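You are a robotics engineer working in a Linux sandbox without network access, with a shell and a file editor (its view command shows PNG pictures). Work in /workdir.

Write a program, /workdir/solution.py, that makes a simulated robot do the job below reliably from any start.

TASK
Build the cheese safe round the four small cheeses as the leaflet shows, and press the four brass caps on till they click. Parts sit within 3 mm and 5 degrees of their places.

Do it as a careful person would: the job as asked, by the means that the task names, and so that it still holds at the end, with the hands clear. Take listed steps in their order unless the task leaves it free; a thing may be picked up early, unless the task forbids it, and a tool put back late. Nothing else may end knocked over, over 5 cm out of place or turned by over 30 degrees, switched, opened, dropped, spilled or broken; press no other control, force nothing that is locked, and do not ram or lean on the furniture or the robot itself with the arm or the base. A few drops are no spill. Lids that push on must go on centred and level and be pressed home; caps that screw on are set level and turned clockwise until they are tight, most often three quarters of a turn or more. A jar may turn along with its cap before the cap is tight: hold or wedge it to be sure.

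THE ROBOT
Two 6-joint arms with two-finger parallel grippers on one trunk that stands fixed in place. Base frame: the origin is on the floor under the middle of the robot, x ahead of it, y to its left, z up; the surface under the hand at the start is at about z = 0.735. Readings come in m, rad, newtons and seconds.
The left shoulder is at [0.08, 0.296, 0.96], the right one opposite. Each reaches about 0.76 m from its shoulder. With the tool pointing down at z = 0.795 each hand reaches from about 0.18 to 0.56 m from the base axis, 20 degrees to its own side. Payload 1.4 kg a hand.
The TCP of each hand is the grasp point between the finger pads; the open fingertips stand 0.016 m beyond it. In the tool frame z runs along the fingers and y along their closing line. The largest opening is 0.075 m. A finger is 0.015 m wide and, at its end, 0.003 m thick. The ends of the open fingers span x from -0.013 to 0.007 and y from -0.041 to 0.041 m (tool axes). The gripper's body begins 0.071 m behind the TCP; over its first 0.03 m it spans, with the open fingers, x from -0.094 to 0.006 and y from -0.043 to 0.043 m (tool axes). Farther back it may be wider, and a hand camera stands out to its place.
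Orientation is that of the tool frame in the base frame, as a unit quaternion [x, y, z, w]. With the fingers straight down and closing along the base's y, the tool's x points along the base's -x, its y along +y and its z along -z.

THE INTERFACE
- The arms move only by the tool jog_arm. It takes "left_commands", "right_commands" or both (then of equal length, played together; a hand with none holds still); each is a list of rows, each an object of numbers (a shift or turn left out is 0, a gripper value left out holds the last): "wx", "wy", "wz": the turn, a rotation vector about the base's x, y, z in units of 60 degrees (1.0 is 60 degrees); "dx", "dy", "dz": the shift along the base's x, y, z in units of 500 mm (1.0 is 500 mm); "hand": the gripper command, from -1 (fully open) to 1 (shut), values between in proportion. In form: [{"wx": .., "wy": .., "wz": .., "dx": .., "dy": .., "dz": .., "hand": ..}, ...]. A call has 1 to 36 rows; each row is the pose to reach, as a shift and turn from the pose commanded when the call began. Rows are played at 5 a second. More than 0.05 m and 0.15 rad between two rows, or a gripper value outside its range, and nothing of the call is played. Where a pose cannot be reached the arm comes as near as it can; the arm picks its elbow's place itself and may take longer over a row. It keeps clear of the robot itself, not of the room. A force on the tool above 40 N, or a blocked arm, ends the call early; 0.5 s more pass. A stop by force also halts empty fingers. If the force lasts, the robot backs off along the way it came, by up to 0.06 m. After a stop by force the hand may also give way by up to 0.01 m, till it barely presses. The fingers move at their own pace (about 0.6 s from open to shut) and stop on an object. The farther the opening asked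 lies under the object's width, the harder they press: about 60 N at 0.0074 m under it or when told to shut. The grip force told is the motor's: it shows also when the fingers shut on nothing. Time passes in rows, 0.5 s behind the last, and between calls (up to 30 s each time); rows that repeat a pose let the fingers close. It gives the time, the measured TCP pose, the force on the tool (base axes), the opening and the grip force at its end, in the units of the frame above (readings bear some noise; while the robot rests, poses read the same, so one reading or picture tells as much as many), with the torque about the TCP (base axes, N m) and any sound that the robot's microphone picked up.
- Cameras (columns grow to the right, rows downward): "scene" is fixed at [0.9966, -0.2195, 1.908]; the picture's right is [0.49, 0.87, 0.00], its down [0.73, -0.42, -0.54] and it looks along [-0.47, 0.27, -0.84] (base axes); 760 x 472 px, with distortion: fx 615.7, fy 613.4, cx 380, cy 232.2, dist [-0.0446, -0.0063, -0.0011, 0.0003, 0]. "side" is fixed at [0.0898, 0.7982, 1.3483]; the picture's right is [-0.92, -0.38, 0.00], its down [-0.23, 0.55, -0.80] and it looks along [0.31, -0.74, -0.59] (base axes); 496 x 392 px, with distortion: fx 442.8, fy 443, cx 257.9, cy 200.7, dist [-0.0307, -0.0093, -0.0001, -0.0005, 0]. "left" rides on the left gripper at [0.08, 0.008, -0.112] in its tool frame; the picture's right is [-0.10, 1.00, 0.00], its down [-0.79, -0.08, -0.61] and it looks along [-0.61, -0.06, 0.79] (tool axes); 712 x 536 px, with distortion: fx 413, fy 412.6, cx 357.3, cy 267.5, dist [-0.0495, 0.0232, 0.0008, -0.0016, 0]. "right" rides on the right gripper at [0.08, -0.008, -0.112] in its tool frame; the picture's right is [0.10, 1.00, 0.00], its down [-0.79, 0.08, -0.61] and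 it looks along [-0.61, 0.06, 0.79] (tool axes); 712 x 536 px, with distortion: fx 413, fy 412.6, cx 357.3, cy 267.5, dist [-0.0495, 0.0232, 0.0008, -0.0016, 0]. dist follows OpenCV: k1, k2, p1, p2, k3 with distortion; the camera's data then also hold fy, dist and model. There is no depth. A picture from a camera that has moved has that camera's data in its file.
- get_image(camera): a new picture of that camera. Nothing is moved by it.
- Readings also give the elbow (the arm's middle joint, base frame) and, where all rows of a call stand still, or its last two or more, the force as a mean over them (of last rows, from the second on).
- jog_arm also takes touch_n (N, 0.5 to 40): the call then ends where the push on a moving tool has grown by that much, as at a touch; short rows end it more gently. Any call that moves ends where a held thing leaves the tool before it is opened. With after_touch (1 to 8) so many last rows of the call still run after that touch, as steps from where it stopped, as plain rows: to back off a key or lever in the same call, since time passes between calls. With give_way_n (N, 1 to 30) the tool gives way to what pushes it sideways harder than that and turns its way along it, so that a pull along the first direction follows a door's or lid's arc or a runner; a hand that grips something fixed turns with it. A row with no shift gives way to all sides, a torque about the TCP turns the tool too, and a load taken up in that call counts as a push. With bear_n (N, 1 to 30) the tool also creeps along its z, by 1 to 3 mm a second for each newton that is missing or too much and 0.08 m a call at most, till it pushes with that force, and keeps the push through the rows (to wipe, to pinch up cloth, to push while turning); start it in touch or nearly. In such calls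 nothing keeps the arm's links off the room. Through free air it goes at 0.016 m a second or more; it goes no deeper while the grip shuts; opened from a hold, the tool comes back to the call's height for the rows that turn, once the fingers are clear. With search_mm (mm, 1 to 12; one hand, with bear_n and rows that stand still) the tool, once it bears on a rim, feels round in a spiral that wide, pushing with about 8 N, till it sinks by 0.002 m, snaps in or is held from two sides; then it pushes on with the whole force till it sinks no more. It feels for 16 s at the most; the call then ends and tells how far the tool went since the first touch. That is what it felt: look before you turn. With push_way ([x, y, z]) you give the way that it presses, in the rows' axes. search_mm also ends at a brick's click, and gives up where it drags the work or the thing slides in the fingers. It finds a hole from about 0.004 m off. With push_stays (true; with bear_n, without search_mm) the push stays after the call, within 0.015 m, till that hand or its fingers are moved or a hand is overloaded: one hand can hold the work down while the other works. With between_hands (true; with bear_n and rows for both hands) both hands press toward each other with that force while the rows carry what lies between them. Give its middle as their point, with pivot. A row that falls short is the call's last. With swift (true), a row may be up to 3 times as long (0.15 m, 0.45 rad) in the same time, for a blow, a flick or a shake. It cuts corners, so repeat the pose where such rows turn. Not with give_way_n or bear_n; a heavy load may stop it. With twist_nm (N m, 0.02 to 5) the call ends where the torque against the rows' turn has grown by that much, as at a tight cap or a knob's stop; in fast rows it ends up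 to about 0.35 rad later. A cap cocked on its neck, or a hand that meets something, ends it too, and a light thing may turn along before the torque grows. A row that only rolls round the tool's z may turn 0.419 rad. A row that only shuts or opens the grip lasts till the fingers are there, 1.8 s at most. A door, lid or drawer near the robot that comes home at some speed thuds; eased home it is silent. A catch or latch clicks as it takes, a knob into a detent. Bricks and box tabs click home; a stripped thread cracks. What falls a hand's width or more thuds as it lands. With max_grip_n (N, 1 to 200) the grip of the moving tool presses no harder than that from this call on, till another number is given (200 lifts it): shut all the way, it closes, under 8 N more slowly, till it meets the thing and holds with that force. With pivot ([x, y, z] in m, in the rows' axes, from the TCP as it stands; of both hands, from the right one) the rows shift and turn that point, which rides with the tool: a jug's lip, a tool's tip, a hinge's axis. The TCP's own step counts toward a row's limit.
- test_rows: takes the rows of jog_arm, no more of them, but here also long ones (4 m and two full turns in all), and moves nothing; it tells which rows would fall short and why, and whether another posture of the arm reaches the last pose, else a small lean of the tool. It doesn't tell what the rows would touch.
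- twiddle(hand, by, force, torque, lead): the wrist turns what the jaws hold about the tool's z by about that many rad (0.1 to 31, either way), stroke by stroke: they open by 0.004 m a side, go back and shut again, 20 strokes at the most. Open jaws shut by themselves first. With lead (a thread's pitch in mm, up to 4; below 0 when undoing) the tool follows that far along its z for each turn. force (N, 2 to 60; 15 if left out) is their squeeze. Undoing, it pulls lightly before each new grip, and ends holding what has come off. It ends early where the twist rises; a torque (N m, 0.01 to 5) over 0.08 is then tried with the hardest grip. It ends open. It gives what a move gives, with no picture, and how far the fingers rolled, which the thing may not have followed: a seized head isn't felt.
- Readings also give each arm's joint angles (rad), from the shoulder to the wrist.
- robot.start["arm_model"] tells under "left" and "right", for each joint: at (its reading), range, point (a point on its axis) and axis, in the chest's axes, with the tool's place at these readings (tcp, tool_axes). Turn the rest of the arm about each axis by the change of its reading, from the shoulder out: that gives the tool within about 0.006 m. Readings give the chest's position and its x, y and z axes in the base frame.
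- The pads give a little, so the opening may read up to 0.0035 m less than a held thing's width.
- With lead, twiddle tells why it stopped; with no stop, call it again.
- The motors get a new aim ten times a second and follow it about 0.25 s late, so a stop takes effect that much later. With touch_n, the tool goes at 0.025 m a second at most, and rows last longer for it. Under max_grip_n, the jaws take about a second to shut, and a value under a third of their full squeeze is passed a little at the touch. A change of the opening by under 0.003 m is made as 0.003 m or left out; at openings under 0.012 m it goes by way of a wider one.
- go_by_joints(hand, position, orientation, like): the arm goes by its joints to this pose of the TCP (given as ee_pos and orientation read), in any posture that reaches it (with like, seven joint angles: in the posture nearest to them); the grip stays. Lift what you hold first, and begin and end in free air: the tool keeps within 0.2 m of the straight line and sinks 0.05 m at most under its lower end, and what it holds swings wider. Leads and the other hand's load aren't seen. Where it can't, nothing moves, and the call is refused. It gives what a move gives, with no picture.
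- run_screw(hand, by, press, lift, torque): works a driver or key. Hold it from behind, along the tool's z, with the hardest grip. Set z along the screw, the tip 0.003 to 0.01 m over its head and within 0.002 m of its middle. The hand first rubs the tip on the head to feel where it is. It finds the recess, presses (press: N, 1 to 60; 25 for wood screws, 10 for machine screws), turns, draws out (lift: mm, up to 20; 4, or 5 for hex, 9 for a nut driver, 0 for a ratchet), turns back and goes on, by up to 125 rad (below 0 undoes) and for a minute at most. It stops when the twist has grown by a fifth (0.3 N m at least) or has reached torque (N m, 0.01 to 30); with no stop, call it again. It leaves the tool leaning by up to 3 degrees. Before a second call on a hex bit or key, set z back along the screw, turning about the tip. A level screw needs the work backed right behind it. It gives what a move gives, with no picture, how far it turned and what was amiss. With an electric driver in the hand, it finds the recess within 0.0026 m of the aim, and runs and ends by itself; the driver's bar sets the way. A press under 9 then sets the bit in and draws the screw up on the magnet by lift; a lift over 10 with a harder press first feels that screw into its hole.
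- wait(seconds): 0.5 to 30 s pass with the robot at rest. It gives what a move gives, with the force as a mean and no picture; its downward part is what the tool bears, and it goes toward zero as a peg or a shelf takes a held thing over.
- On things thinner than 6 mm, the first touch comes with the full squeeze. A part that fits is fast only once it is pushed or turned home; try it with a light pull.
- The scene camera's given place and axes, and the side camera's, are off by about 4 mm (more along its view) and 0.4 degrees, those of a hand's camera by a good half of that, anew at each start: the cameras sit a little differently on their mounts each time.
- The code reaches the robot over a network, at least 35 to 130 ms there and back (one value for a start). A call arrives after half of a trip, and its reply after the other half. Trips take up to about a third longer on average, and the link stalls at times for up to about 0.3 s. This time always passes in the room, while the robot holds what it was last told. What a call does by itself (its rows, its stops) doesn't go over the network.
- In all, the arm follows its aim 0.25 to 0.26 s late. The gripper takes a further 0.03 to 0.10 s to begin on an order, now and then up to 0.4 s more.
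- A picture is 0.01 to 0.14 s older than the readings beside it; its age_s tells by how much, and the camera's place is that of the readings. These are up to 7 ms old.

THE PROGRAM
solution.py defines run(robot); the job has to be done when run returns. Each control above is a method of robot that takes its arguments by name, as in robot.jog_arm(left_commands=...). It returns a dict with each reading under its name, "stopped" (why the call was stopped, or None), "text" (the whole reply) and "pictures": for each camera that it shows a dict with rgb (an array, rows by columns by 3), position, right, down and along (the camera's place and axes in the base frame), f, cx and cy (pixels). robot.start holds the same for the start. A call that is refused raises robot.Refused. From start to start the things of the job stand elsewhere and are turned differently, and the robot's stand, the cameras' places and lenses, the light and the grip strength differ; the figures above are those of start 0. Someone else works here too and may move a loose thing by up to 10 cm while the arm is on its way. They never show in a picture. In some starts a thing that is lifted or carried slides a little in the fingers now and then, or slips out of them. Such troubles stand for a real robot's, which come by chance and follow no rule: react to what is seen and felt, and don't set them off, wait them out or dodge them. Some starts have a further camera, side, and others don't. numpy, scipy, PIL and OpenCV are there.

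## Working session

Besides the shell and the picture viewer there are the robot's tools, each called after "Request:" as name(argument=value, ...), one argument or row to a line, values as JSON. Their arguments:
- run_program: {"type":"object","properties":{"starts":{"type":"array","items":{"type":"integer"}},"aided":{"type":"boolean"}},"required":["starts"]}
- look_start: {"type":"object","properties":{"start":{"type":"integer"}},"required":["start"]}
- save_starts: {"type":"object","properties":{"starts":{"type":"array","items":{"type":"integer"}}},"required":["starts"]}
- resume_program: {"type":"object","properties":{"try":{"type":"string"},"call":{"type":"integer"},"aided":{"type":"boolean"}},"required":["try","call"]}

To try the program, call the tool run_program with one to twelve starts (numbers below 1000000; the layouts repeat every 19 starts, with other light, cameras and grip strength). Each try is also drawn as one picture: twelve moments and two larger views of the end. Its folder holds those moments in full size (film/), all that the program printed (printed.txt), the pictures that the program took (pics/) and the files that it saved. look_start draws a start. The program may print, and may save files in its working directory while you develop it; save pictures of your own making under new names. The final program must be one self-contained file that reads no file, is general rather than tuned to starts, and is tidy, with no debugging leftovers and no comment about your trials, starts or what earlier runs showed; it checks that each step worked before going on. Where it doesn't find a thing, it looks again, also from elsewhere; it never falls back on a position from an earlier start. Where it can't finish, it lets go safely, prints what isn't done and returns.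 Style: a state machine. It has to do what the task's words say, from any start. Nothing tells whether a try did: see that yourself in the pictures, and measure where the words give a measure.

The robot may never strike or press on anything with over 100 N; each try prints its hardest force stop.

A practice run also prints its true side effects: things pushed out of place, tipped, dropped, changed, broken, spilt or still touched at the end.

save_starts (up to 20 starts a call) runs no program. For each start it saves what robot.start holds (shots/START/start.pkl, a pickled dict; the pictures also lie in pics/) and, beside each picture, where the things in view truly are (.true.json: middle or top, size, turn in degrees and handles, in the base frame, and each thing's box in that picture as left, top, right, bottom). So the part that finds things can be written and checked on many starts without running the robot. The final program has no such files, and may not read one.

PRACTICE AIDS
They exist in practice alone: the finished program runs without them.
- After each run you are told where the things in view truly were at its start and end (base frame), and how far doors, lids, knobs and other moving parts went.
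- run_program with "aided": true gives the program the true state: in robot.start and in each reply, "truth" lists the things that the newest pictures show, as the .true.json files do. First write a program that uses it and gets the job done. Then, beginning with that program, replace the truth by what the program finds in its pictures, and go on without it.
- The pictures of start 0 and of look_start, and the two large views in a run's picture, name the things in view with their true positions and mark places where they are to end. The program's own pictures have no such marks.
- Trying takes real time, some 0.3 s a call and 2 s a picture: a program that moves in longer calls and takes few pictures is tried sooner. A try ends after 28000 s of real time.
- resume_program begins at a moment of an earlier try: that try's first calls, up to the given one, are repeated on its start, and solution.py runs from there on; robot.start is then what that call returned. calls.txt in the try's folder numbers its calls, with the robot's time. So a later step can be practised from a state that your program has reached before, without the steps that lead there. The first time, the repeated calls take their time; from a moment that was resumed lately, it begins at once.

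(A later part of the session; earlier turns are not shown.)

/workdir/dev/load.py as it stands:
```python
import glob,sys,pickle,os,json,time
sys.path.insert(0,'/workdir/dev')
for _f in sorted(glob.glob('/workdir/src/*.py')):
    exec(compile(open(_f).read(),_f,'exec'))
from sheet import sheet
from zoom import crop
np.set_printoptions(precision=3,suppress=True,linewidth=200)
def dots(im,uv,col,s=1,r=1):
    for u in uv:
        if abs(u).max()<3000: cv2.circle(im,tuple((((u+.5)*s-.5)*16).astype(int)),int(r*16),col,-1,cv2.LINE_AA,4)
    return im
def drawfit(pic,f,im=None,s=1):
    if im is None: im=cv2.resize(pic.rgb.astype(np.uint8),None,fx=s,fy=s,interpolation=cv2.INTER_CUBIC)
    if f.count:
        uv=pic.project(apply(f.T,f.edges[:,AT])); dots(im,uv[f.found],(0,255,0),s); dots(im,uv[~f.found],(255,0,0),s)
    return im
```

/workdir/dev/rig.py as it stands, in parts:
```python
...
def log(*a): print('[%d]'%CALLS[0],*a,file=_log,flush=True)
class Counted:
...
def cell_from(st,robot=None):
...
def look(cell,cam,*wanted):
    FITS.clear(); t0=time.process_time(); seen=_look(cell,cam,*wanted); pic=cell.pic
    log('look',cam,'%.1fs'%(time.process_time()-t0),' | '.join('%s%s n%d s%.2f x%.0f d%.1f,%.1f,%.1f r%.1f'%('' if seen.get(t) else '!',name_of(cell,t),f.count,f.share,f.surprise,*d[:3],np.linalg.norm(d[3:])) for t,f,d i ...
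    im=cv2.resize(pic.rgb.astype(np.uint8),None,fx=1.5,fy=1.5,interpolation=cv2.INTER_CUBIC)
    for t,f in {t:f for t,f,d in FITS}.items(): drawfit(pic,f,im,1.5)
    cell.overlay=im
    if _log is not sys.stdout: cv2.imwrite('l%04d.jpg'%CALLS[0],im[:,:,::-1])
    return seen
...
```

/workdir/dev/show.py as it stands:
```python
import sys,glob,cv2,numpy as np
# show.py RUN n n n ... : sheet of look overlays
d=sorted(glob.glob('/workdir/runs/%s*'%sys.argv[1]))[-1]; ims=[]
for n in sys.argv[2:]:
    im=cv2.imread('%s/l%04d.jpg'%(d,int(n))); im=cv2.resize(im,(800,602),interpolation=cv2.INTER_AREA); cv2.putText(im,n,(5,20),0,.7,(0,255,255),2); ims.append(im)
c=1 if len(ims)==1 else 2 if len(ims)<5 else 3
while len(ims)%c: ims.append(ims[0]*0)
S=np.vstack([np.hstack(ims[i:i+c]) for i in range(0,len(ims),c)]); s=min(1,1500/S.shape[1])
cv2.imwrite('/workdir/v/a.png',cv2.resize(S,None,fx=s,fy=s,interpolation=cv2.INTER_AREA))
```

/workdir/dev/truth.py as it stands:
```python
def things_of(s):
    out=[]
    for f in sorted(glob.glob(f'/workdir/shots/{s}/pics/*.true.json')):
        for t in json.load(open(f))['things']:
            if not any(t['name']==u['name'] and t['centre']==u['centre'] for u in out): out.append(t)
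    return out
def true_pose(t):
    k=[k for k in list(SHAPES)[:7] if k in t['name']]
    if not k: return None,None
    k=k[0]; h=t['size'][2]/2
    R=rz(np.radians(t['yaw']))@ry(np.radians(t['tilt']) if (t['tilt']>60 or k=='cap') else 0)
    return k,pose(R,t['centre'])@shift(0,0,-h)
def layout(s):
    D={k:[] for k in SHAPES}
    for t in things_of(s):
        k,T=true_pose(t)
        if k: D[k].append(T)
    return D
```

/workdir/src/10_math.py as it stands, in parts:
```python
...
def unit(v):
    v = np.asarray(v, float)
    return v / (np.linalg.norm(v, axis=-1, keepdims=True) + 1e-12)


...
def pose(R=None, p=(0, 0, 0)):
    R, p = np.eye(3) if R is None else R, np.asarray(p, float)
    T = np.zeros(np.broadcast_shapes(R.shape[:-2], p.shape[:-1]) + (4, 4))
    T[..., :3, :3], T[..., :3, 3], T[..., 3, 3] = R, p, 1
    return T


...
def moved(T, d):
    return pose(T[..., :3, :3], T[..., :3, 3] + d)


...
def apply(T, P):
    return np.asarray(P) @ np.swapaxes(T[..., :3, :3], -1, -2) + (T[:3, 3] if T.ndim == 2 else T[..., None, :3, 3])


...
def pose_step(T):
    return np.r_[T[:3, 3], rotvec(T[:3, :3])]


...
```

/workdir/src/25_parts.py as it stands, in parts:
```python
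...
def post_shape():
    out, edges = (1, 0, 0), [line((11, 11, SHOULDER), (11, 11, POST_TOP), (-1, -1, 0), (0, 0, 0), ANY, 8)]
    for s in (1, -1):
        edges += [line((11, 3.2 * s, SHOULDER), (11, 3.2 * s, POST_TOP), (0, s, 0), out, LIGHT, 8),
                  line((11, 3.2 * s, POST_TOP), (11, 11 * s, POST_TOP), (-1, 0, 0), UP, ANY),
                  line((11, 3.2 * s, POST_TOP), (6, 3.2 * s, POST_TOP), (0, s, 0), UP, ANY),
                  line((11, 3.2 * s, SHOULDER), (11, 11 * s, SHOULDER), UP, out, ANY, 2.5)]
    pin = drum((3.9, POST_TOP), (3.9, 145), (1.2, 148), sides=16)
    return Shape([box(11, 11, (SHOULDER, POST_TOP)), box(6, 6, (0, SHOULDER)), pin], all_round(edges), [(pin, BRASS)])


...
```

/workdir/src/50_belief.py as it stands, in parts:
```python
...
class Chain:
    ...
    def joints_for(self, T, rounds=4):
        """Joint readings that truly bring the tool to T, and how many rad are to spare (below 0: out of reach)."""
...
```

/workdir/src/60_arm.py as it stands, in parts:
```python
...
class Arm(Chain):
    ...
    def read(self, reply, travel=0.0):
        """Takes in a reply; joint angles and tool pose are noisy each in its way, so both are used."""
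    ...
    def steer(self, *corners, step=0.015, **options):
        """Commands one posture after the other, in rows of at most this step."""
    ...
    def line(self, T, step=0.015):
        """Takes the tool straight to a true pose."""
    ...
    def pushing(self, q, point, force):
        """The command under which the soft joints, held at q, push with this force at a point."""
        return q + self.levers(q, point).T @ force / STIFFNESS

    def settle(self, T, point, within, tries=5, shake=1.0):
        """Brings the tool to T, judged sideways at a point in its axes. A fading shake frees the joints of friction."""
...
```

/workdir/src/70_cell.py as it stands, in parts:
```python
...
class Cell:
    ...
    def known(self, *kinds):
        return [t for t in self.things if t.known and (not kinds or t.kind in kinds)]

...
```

Request:
run_program(
  starts=[0],
  aided=true,
)

```text
start 0: the program ran to its end; ended at 42 s after 31 calls; force stops 0; side effects: safe post3 is still touched; picture: runs/013_start0/film.png
truly, at the start (base frame, m): marble base middle [0.436, 0.126, 0.749], turned -87.0 degrees; grooved post middle [0.52, 0.434, 0.815], turned -74.0 degrees; grooved post middle [0.534, 0.384, 0.815], turned -74.0 degrees; grooved post middle [0.549, 0.334, 0.815], turned -74.0 degrees; grooved post middle [0.563, 0.285, 0.815], turned -74.0 degrees; slatted rack middle [0.519, -0.046, 0.759], turned 92.0 degrees; small round cheese middle [0.248, 0.254, 0.753], turned -24.0 degrees; small round cheese middle [0.248, 0.171, 0.752], turned 14.0 degrees; small round cheese middle [0.29, 0.104, 0.756], turned 52.0 degrees; small round cheese middle [0.279, 0.021, 0.756], turned 78.0 degrees; mesh panel middle [0.283, 0.387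, 0.794], turned -90.0 degrees; mesh panel middle [0.333, 0.387, 0.794], turned -90.0 degrees; mesh panel middle [0.383, 0.387, 0.794], turned -90.0 degrees; mesh panel middle [0.433, 0.387, 0.794], turned -90.0 degrees; green roof middle [0.335, -0.116, 0.759], turned -97.0 degrees; brass acorn cap middle [0.529, -0.157, 0.744], turned 120.0 degrees
truly, at the end (base frame, m): marble base middle [0.436, 0.126, 0.749], turned -87.0 degrees; grooved post middle [0.52, 0.434, 0.815], turned -74.0 degrees; grooved post middle [0.534, 0.384, 0.815], turned -74.0 degrees; grooved post middle [0.549, 0.334, 0.815], turned -74.0 degrees; grooved post middle [0.499, 0.202, 0.852], turned -86.0 degrees; slatted rack middle [0.519, -0.046, 0.759], turned 92.0 degrees; small round cheese middle [0.248, 0.254, 0.753], turned -24.0 degrees; small round cheese middle [0.248, 0.171, 0.752], turned 14.0 degrees; small round cheese middle [0.29, 0.104, 0.756], turned 52.0 degrees; small round cheese middle [0.279, 0.021, 0.756], turned 78.0 degrees; mesh panel middle [0.283, 0.387, 0.794], turned -90.0 degrees; mesh panel middle [0.333, 0.387, 0.794], turned -90.0 degrees; mesh panel middle [0.383, 0.387, 0.794], turned -90.0 degrees; mesh panel middle [0.433, 0.387, 0.794], turned -90.0 degrees; green roof middle [0.335, -0.116, 0.759], turned -97.0 degrees; brass acorn cap middle [0.529, -0.157, 0.744], turned 120.0 degrees
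```

```bash
cd /workdir && d=$(ls -d runs/* | tail -1); echo $d; cat $d/log.txt | cut -c1-260; cat $d/printed.txt | tail -5; df -h /workdir | tail -1
```

```text
runs/013_start0
[1] 0.8612935912022107
[2] 0.9833568954354344
[3] look scene 0.5s base0 n288 s0.95 x2 d1.2,7.3,4.4 r0.6 | roof0 n186 s0.99 x1 d0.3,0.5,0.2 r0.5 | rack0 n352 s0.71 x0 d0.1,-0.4,0.1 r0.1 | panel3 n100 s0.96 x0 d0.0,0.1,0.0 r0.3 | panel2 n98 s0.94 x0 d0.0,-0.1,-0.2 r0.2 | panel1 n98 s0.93 x0 d-0.0,0.1,-0.0 r
[4] look side 0.4s base0 n282 s0.93 x0 d0.9,-1.9,0.4 r0.1 | roof0 n178 s0.64 x4 d0.5,1.2,1.7 r0.3 | panel0 n102 s0.93 x2 d-0.2,1.0,0.1 r0.5 | panel1 n102 s0.88 x1 d-0.1,0.1,0.3 r0.3 | panel2 n98 s0.85 x0 d-0.0,0.1,0.2 r0.2 | panel3 n97 s0.94 x0 d0.1,0.0,0.1 r0
[7] look right 0.3s roof0 n132 s1.00 x3 d-3.0,-14.0,-0.4 r4.1 | base0 n125 s0.93 x3 d0.0,-0.4,-1.2 r0.3 | panel1 n68 s0.89 x1 d0.2,0.1,0.9 r0.1 | rack0 n164 s0.78 x1 d0.1,-0.2,0.3 r0.1
[9] look right 0.2s base0 n232 s0.93 x2 d-1.2,1.2,-0.2 r0.3 | rack0 n345 s0.70 x0 d0.0,-0.2,0.1 r0.1 | panel1 n84 s0.64 x0 d0.0,0.1,0.0 r0.1 | panel2 n34 s0.93 x0 d-0.0,-0.1,0.0 r0.0
[12] look left 0.3s base0 n171 s1.00 x5 d6.8,0.8,1.1 r4.7 | rack0 n338 s0.65 x1 d-0.0,-0.1,0.4 r0.2 | post2 n142 s0.88 x1 d0.2,0.3,0.1 r0.2 | panel3 n47 s1.00 x0 d0.1,0.1,0.0 r0.2
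[12] 0.4559507032322467 left [[ 0.98 -0.    0.17  0.  ]
 [-0.   -1.   -0.    0.  ]
 [ 0.17  0.   -0.98  0.1 ]
 [ 0.    0.    0.    1.  ]] 0.04185923600000008
[15] look left 0.2s base0 n87 s1.00 x16 d-5.5,1.3,-2.4 r0.7 | post3 n120 s0.91 x3 d0.3,0.4,0.0 r0.3 | panel2 n58 s0.94 x2 d-0.1,0.1,-0.6 r0.2 | post2 n92 s0.91 x1 d-0.1,-0.1,0.1 r0.1
[17] look left 0.2s post3 n107 s0.85 x1 d0.2,-0.9,-0.7 r0.1 | panel3 n43 s0.98 x2 d-0.3,0.1,-0.5 r0.0 | panel2 n40 s0.89 x1 d0.1,0.1,-0.3 r0.1
[22] settle [0.56 1.5  1.34]
[23] look left 0.2s post3 n107 s0.86 x14 d-1.7,0.6,0.1 r0.2 | panel3 n44 s0.96 x1 d-0.2,0.1,-0.0 r0.0 | panel2 n40 s0.85 x0 d-0.0,0.1,-0.0 r0.0
[24] opening 0.0213 59.4
[25] [-0.22 -0.4  -2.18] 0.0213
[26] look left 0.2s post3 n107 s0.81 x1 d0.6,-0.3,-0.0 r0.9 | panel2 n61 s0.94 x2 d-0.5,-0.2,0.4 r0.0 | panel3 n44 s1.00 x0 d0.0,0.1,0.1 r0.1 | panel1 n34 s0.84 x1 d-0.1,0.1,-0.1 r0.1
[26] [-1.13 -0.11  0.96 -0.49  0.6   0.52]
[28] look left 0.2s base0 n125 s0.98 x2 d1.2,0.3,1.0 r0.2 | post3 n107 s0.72 x0 d-0.0,-0.0,-0.1 r0.1 | panel1 n42 s1.00 x0 d0.0,-0.0,-0.0 r0.0 | panel0 n42 s0.94 x0 d0.0,-0.0,0.1 r0.1
[28] [-1.19 -0.11  1.04 -0.45  0.61  0.4 ]
[28] 206
[28] 45.0 10.0 0.24 0.0
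[30] look right 0.3s base0 n174 s0.90 x8 d-1.8,-3.2,2.1 r0.9 | panel2 n55 s0.86 x1 d-0.1,0.4,-0.1 r0.1 | panel3 n60 s0.73 x0 d0.0,0.0,-0.1 r0.0 | post3 n83 s0.97 x2 d0.2,0.1,0.7 r0.1
[31] look left 0.2s base0 n111 s0.71 x3 d-0.0,0.2,-0.0 r0.0 | post3 n107 s0.78 x0 d-0.0,0.0,-0.1 r0.0 | panel1 n43 s1.00 x1 d-0.1,0.1,-0.0 r0.0 | panel0 n42 s0.88 x1 d0.0,0.1,-0.0 r0.0
/dev/vda        252G  2.4G   79G   3% /
```

```bash
cd /workdir && python3 dev/show.py 013 15 28 30 31; python3 -c "
import cv2,numpy as np,glob
f=sorted(glob.glob('runs/013_start0/pics/*right.png'))
im=cv2.imread(f[-1])[90:250,270:450]
cv2.imwrite('v/b.png',cv2.resize(im,None,fx=5,fy=5,interpolation=cv2.INTER_CUBIC))"
```

```text
(no output)
```

View /workdir/v/a.png

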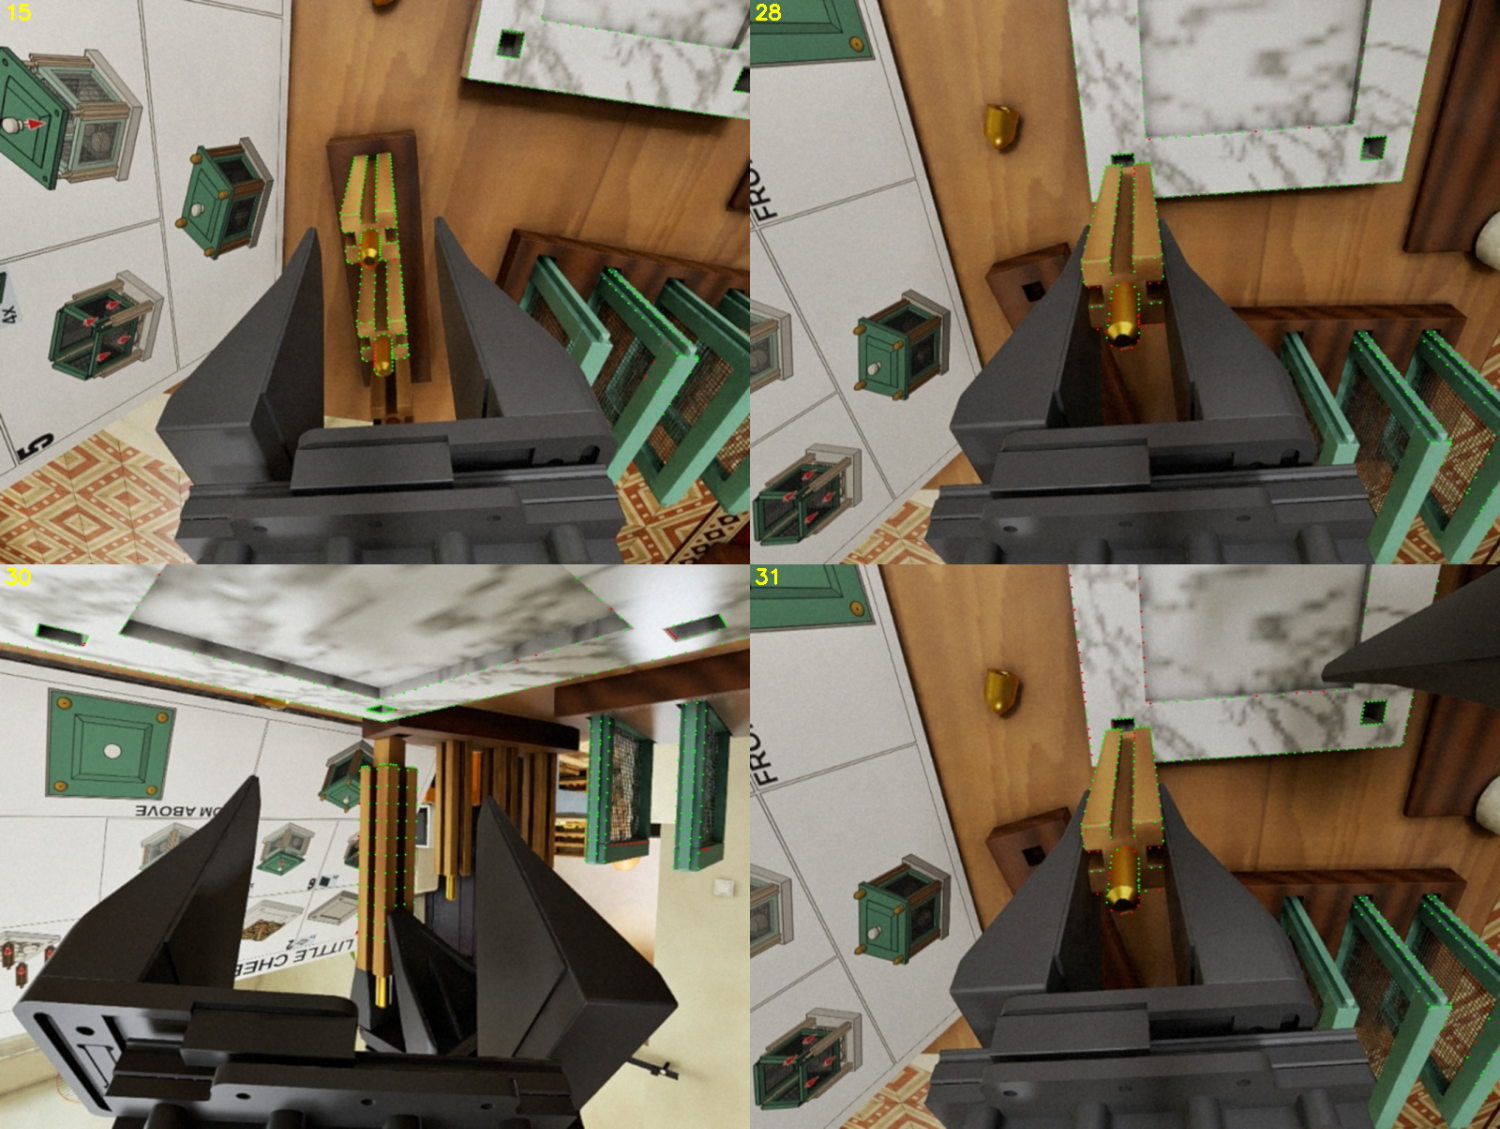

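View /workdir/v/b.png

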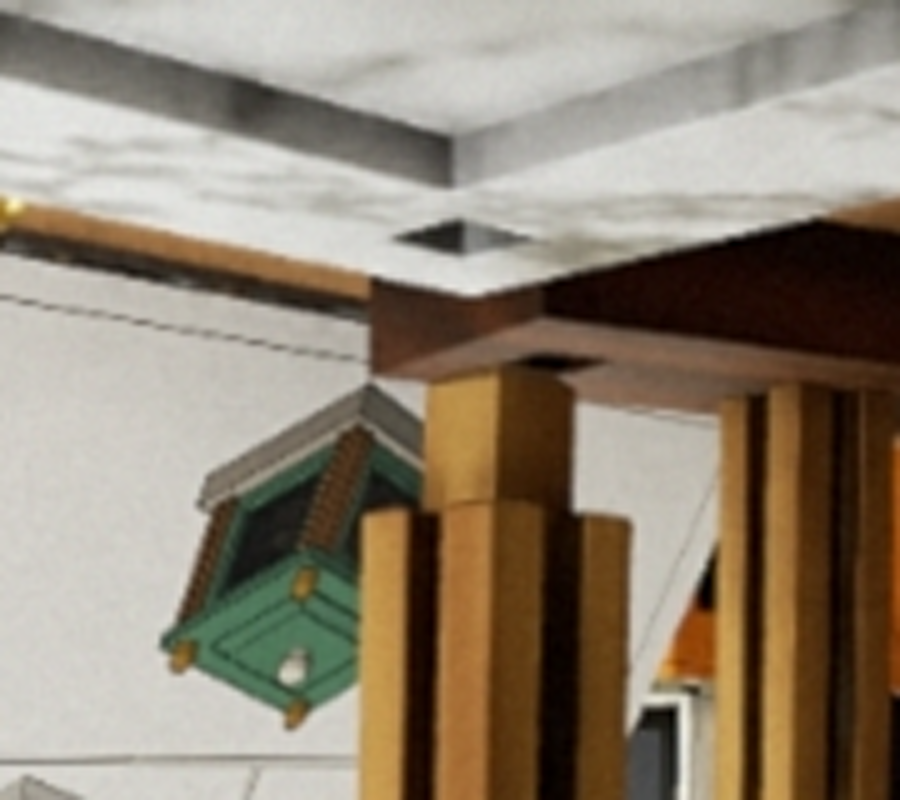

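```bash
cd /workdir && sed -i 's/drum((3.9, POST_TOP), (3.9, 145), (1.2, 148), sides=16)/drum((3.9, POST_TOP), (3.9, 145.6), (1.8, 148), sides=16)/' src/25_parts.py && cat >> dev/rig.py <<'EOF'
def resume(robot,path):
    st=pickle.load(open(glob.glob('/workdir/runs/'+path)[0],'rb')); return cell_from(st,Counted(robot,st['call'])),st['extra']
EOF
cat > solution.py <<'EOF'
exec(open('/workdir/dev/rig.py').read())
def run(robot):
    cell,ex=resume(robot,'013*/end.pkl'); L,R=cell.left,cell.right; post=L.held; base=cell.known('base')[0]; rng=np.random.default_rng(1)
    def off(): return pose_step(inv(base.T@ex['seat'])@post.T)*U
    for n in range(10):
        seat=base.T@ex['seat']; err=np.r_[rng.uniform(-1.2,1.2,2)*MM,0]*(n>1); seat=moved(seat,seat[:3,:3]@err)
        corner=np.r_[CORNERS[n%4]*6*MM,0]; d=unit(corner); tilt=(7 if n<6 else 5)*DEG
        def at(depth,back,tilt): return seat@pose(None,corner-d*back+UP*(0.015-depth))@pose(rot(np.cross(UP,d)*tilt))@pose(None,-corner)@inv(post.local)
        tip=apply(post.local,corner); way=seat[:3,:3]@d
        def cmd(T,f): return L.pushing(L.joints_for(T)[0],apply(T,tip),f)
        L.line(at(-.006,.003,tilt)); m=L.settle(at(-.006,.003,tilt),tip,.0007,3); log('trial',n,err*1e3,'settle',m*1e3,off())
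        L.steer(cmd(at(0,.003,tilt),0*UP),cmd(at(.001,.003,tilt),-3*UP),step=.006); log('  touch',off(),L.force)
        L.steer(cmd(at(.001,0,tilt),3.5*way-3*UP),step=.006); log('  slide',off(),L.force)
        L.steer(cmd(at(.004,0,0),2.5*way-5*UP),step=.006); log('  right',off(),L.force)
        L.steer(cmd(at(.015,0,0),-10*UP),step=.008); log('  press',off(),L.force)
        if n<3: cell.look('right',post); log(off())
        L.steer(L.q,step=.01); L.line(moved(L.T,UP*.03),.005); cell.look('left',post); log('  inhand',pose_step(post.local)*U)
EOF
```

```text
(no output)
```

Request:
resume_program(
  try="013_start0",
  call=31,
  aided=true,
)

```text
start 0: the program ran to its end; ended at 241 s after 109 calls; force stops 0; side effects: safe post3 is still touched; picture: runs/014_start0/film.png
truly, at the start (base frame, m): marble base middle [0.436, 0.126, 0.749], turned -87.0 degrees; grooved post middle [0.52, 0.434, 0.815], turned -74.0 degrees; grooved post middle [0.534, 0.384, 0.815], turned -74.0 degrees; grooved post middle [0.549, 0.334, 0.815], turned -74.0 degrees; grooved post middle [0.563, 0.285, 0.815], turned -74.0 degrees; slatted rack middle [0.519, -0.046, 0.759], turned 92.0 degrees; small round cheese middle [0.248, 0.254, 0.753], turned -24.0 degrees; small round cheese middle [0.248, 0.171, 0.752], turned 14.0 degrees; small round cheese middle [0.29, 0.104, 0.756], turned 52.0 degrees; small round cheese middle [0.279, 0.021, 0.756], turned 78.0 degrees; mesh panel middle [0.283, 0.387, 0.794], turned -90.0 degrees; mesh panel middle [0.333, 0.387, 0.794], turned -90.0 degrees; mesh panel middle [0.383, 0.387, 0.794], turned -90.0 degrees; mesh panel middle [0.433, 0.387, 0.794], turned -90.0 degrees; green roof middle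 [0.335, -0.116, 0.759], turned -97.0 degrees; brass acorn cap middle [0.529, -0.157, 0.744], turned 120.0 degrees
truly, at the end (base frame, m): marble base middle [0.436, 0.126, 0.749], turned -87.0 degrees; grooved post middle [0.52, 0.434, 0.815], turned -74.0 degrees; grooved post middle [0.534, 0.384, 0.815], turned -74.0 degrees; grooved post middle [0.549, 0.334, 0.815], turned -74.0 degrees; grooved post middle [0.51, 0.213, 0.861], turned -85.0 degrees; slatted rack middle [0.519, -0.046, 0.759], turned 92.0 degrees; small round cheese middle [0.248, 0.254, 0.753], turned -24.0 degrees; small round cheese middle [0.248, 0.171, 0.752], turned 14.0 degrees; small round cheese middle [0.29, 0.104, 0.756], turned 52.0 degrees; small round cheese middle [0.279, 0.021, 0.756], turned 78.0 degrees; mesh panel middle [0.283, 0.387, 0.794], turned -90.0 degrees; mesh panel middle [0.333, 0.387, 0.794], turned -90.0 degrees; mesh panel middle [0.383, 0.387, 0.794], turned -90.0 degrees; mesh panel middle [0.433, 0.387, 0.794], turned -90.0 degrees; green roof middle [0.335, -0.116, 0.759], turned -97.0 degrees; brass acorn cap middle [0.529, -0.157, 0.744], turned 120.0 degrees
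```

```bash
cd /workdir && d=$(ls -d runs/* | tail -1); echo $d; cat $d/log.txt | cut -c1-160; cat $d/printed.txt | tail -5
```

```text
runs/014_start0
[35] trial 0 [0. 0. 0.] settle [ 1.36 -0.63  1.34] [-1.4  -0.74 23.34 -4.6   4.99 -0.23]
[36]   touch [-2.82 -3.88 14.8  -5.16  5.21 -0.23] [-0.38 -0.31  4.01]
[37]   slide [ 2.1   1.42 14.32 -4.7   4.39  0.01] [-2.5   1.68  2.66]
[38]   right [ 3.29  0.7  13.28  0.21  0.01 -0.39] [2.93 1.61 6.19]
[39]   press [-1.71 -1.76 -3.34 -0.5   0.47 -0.15] [ 2.83 -0.16  9.77]
[40] look right 0.2s base0 n143 s0.88 x2 d0.2,0.1,0.1 r0.0 | panel2 n56 s0.83 x1 d-0.0,0.1,0.0 r0.0 | panel3 n62 s0.63 x0 d0.0,0.0,-0.0 r0.0 | post3 n84 s0.97 x
[40] [-1.09  0.36 -2.37 -0.2   0.4  -0.18]
[43] look left 0.2s base0 n104 s0.98 x7 d1.0,1.7,1.0 r0.3 | post3 n107 s0.79 x0 d-0.0,0.0,-0.1 r0.1 | panel1 n46 s1.00 x0 d-0.0,0.1,0.1 r0.0 | panel0 n31 s0.89 
[43]   inhand [-18.21   0.46 104.27 179.03   0.85  14.82]
[47] trial 1 [-0.  0.  0.] settle [-0.16  1.88 -1.3 ] [ 0.22 -2.1  20.75 -5.16 -4.88  0.29]
[48]   touch [-0.9  -1.45 11.41 -4.83 -4.63  0.19] [ 2.62 -0.09  1.72]
[49]   slide [-3.9   0.89  8.53 -4.75 -3.93  0.03] [-4.66 -2.96  0.01]
[50]   right [-5.02  1.74 -1.65 -0.21  0.69  0.22] [ 3.95 -1.77  1.34]
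[51]   press [-2.2  -1.16 -3.46 -0.33  0.55  0.12] [0.47 0.4  8.78]
[52] look right 0.2s base0 n142 s0.90 x1 d0.0,0.1,0.1 r0.0 | panel2 n56 s0.81 x1 d-0.0,0.1,-0.0 r0.0 | panel3 n62 s0.59 x0 d-0.0,0.0,-0.0 r0.0 | post3 n84 s0.95
[52] [-1.4   1.29 -2.25  0.04  0.43  0.1 ]
[55] look left 0.2s base0 n104 s0.96 x9 d0.7,2.4,1.0 r0.4 | post3 n107 s0.79 x0 d-0.1,0.0,-0.0 r0.0 | panel1 n43 s0.98 x0 d0.0,-0.1,0.0 r0.0 | panel0 n35 s0.87 
[55]   inhand [-18.22   0.4  104.32 179.06   0.87  14.82]
[59] trial 2 [-0.45 -0.18  0.  ] settle [-0.73  0.59 -0.89] [ 0.98  1.21 21.14  4.74 -5.11  0.16]
[60]   touch [-1.88 -0.11 14.05  4.59 -4.47  0.11] [-1.95 -0.43  2.22]
[61]   slide [-3.94 -3.26 13.02  4.52 -4.06 -0.1 ] [ 1.16 -1.96  2.8 ]
[62]   right [-5.   -3.37 11.95 -0.65 -0.12  0.3 ] [-2.47 -0.69  4.42]
[63]   press [-1.35 -0.56 -3.76 -0.56  0.05 -0.04] [ 2.1   0.86 11.89]
[64] look right 0.2s base0 n143 s0.84 x1 d0.1,0.1,0.0 r0.0 | panel2 n56 s0.77 x1 d0.0,0.1,0.0 r0.0 | panel3 n62 s0.55 x0 d0.0,0.0,-0.0 r0.0 | post3 n83 s0.95 x2
[64] [-1.15  0.9  -3.07 -0.34 -0.01 -0.05]
[67] look left 0.2s base0 n104 s0.98 x5 d0.3,1.8,0.8 r0.3 | post3 n107 s0.73 x1 d-0.0,0.0,-0.0 r0.1 | panel1 n45 s1.00 x0 d0.0,-0.0,0.0 r0.0 | panel0 n31 s0.89 
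[67]   inhand [-18.21   0.37 104.33 179.09   0.8   14.81]
[71] trial 3 [ 0.79 -0.22  0.  ] settle [ 0.   -1.69  0.08] [ 0.42  1.79 22.1   4.89  4.89 -0.21]
[72]   touch [-1.58  0.1  13.25  4.77  5.27 -0.12] [ 0.75 -0.38  2.  ]
[73]   slide [ 3.32 -3.46 12.88  4.42  4.37 -0.02] [1.91 2.46 2.13]
[74]   right [ 4.08 -4.06 11.34 -0.3   0.22 -0.45] [1.94 0.92 4.97]
[75]   press [-1.19 -0.74 -4.19 -0.33  0.68 -0.13] [-0.15 -0.28  9.97]
[78] look left 0.2s base0 n105 s0.98 x2 d0.8,0.9,0.4 r0.2 | post3 n107 s0.73 x0 d-0.0,0.0,-0.0 r0.0 | panel1 n43 s1.00 x0 d0.1,-0.2,-0.0 r0.0 | panel0 n34 s0.87
[78]   inhand [-18.22   0.36 104.33 179.1    0.78  14.81]
[80] trial 4 [ 0.12 -1.13  0.  ] settle [ 0.1  -0.57 -0.1 ] [-1.37 -3.16 21.92 -4.83  4.92  0.13]
[81]   touch [-3.24 -5.21 13.03 -5.23  5.33  0.02] [-2.68 -0.08  2.18]
[82]   slide [ 2.51  0.94 11.85 -4.66  4.4  -0.03] [-2.22  2.06  1.06]
[83]   right [ 1.94  1.52 -1.61  0.07  0.89 -0.23] [ 4.08 -0.13  1.56]
[84]   press [-1.06 -0.73 -4.14 -0.32  0.62  0.02] [ 2.76 -1.13  9.2 ]
[87] look left 0.2s base0 n104 s0.98 x1 d0.4,0.6,0.2 r0.1 | post3 n107 s0.68 x0 d-0.0,0.0,-0.0 r0.0 | panel1 n45 s1.00 x0 d0.0,-0.1,-0.0 r0.0 | panel0 n34 s0.82
[87]   inhand [-18.24   0.35 104.33 179.11   0.78  14.81]
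[91] trial 5 [0.61 0.09 0.  ] settle [ 0.32  1.29 -0.16] [ 1.41 -1.6  21.86 -4.91 -4.86  0.02]
[92]   touch [-1.08 -3.25 13.01 -5.15 -4.3   0.16] [-0.07  0.17  3.29]
[93]   slide [-3.06  2.02 12.18 -4.57 -3.92 -0.16] [-2.83 -2.29  2.11]
[94]   right [-4.36  2.67 11.43  0.01  0.22  0.65] [ 2.15 -1.08  5.97]
[95]   press [-1.13 -1.55 -4.65 -0.46  0.34  0.13] [1.3  0.46 8.75]
[98] look left 0.2s base0 n104 s0.98 x1 d-0.2,1.3,0.2 r0.2 | post3 n107 s0.58 x0 d-0.0,0.0,-0.0 r0.0 | panel1 n43 s1.00 x0 d0.0,-0.1,-0.1 r0.0 | panel0 n32 s0.9
[98]   inhand [-18.27   0.34 104.35 179.1    0.8   14.81]
[102] trial 6 [-0.41  0.69  0.  ] settle [-0.24  1.42  1.  ] [ 0.23  2.65 22.72  3.46 -3.48  0.22]
[103]   touch [-2.41  0.21 12.86  3.06 -2.9   0.24] [-0.24 -0.03  3.08]
[104]   slide [-8.1  -9.05 12.29  1.89 -2.15  0.05] [ 1.61 -0.83  3.73]
[105]   right [-10.45 -12.2   11.6   -1.97   1.01   0.41] [-3.02  0.2   5.93]
[106]   press [-9.51 -9.73 10.09 -1.59  0.94  0.18] [-2.62  1.75 15.01]
[109] look left 0.2s base0 n117 s0.95 x0 d0.1,-0.2,0.1 r0.1 | post3 n107 s0.61 x0 d-0.0,0.0,-0.0 r0.0 | panel0 n61 s0.87 x1 d0.1,-0.0,0.2 r0.1 | panel1 n35 s0.9
[109]   inhand [-18.28   0.33 104.37 179.11   0.82  14.81]
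[113] trial 7 [-0.47 -0.11  0.  ] settle [-0.84 -1.41 -0.25] [-1.18  1.1  21.48  3.47  3.49 -0.26]
[114]   touch [-2.53 -1.46 13.    3.01  3.76 -0.04] [ 0.81 -0.11  2.65]
[115]   slide [ 11.54 -21.11  13.02   0.02   1.08  -0.59] [4.37 1.02 2.68]
[116]   right [ 11.63 -21.84  12.29  -2.98  -1.51  -1.03] [-4.39  0.02  5.52]
[117]   press [  8.06 -19.95  10.11  -2.94  -1.3   -0.86] [-0.59 -1.25 14.36]
[120] look left 0.2s base0 n114 s0.98 x1 d0.0,-0.1,0.4 r0.0 | !post3 n107 s0.54 x0 d-0.0,-0.0,-0.0 r0.0 | panel0 n62 s0.91 x0 d0.1,-0.1,-0.0 r0.0 | !post3 n107 
[120]   inhand [-18.28   0.33 104.36 179.11   0.82  14.81]
[124] trial 8 [-0.88 -0.23  0.  ] settle [-1.13 -0.45 -0.81] [-2.59 -3.48 20.94 -3.69  3.49 -0.02]
[125]   touch [-4.51 -4.15 12.77 -3.89  3.92 -0.  ] [ 0.92 -0.34  3.15]
[126]   slide [13.28 25.99 14.5   0.73  1.14 -0.04] [-0.04  0.33 -0.19]
[127]   right [ 9.66 26.15  3.63  4.   -0.67 -0.23] [ 4.85 -0.93 -0.51]
[128]   press [ 0.52 24.2  -3.77  3.66  0.59  0.13] [ 6.87 -1.09  8.11]
[131] look left 0.2s base0 n121 s0.99 x2 d1.0,0.6,0.7 r0.2 | post3 n107 s0.58 x0 d-0.0,0.0,-0.0 r0.0 | panel1 n45 s0.93 x0 d0.0,-0.0,0.1 r0.0
[131]   inhand [-18.31   0.33 104.37 179.11   0.83  14.82]
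[133] trial 9 [-0.71 -0.57  0.  ] settle [ 0.14 -0.13 -0.25] [ 1.52 -2.54 21.49 -3.43 -3.63 -0.05]
[134]   touch [-0.82 -5.51 12.41 -3.88 -3.12 -0.03] [2.75 0.21 3.02]
[135]   slide [-15.89  16.05  12.22  -0.96  -0.71   0.63] [-0.95 -1.1   2.49]
[136]   right [-15.14  15.98  12.     2.33   1.47   1.16] [0.73 0.62 5.84]
[137]   press [-13.52  13.33  10.04   2.52   1.31   1.13] [ 0.93  2.2  13.66]
[140] look left 0.2s base0 n122 s0.98 x0 d0.1,0.6,0.3 r0.1 | !post3 n107 s0.52 x0 d-0.0,0.0,-0.0 r0.0 | panel1 n57 s0.98 x0 d0.0,-0.0,-0.0 r0.0 | panel0 n32 s0.
[140]   inhand [-18.32   0.32 104.37 179.11   0.83  14.83]
```

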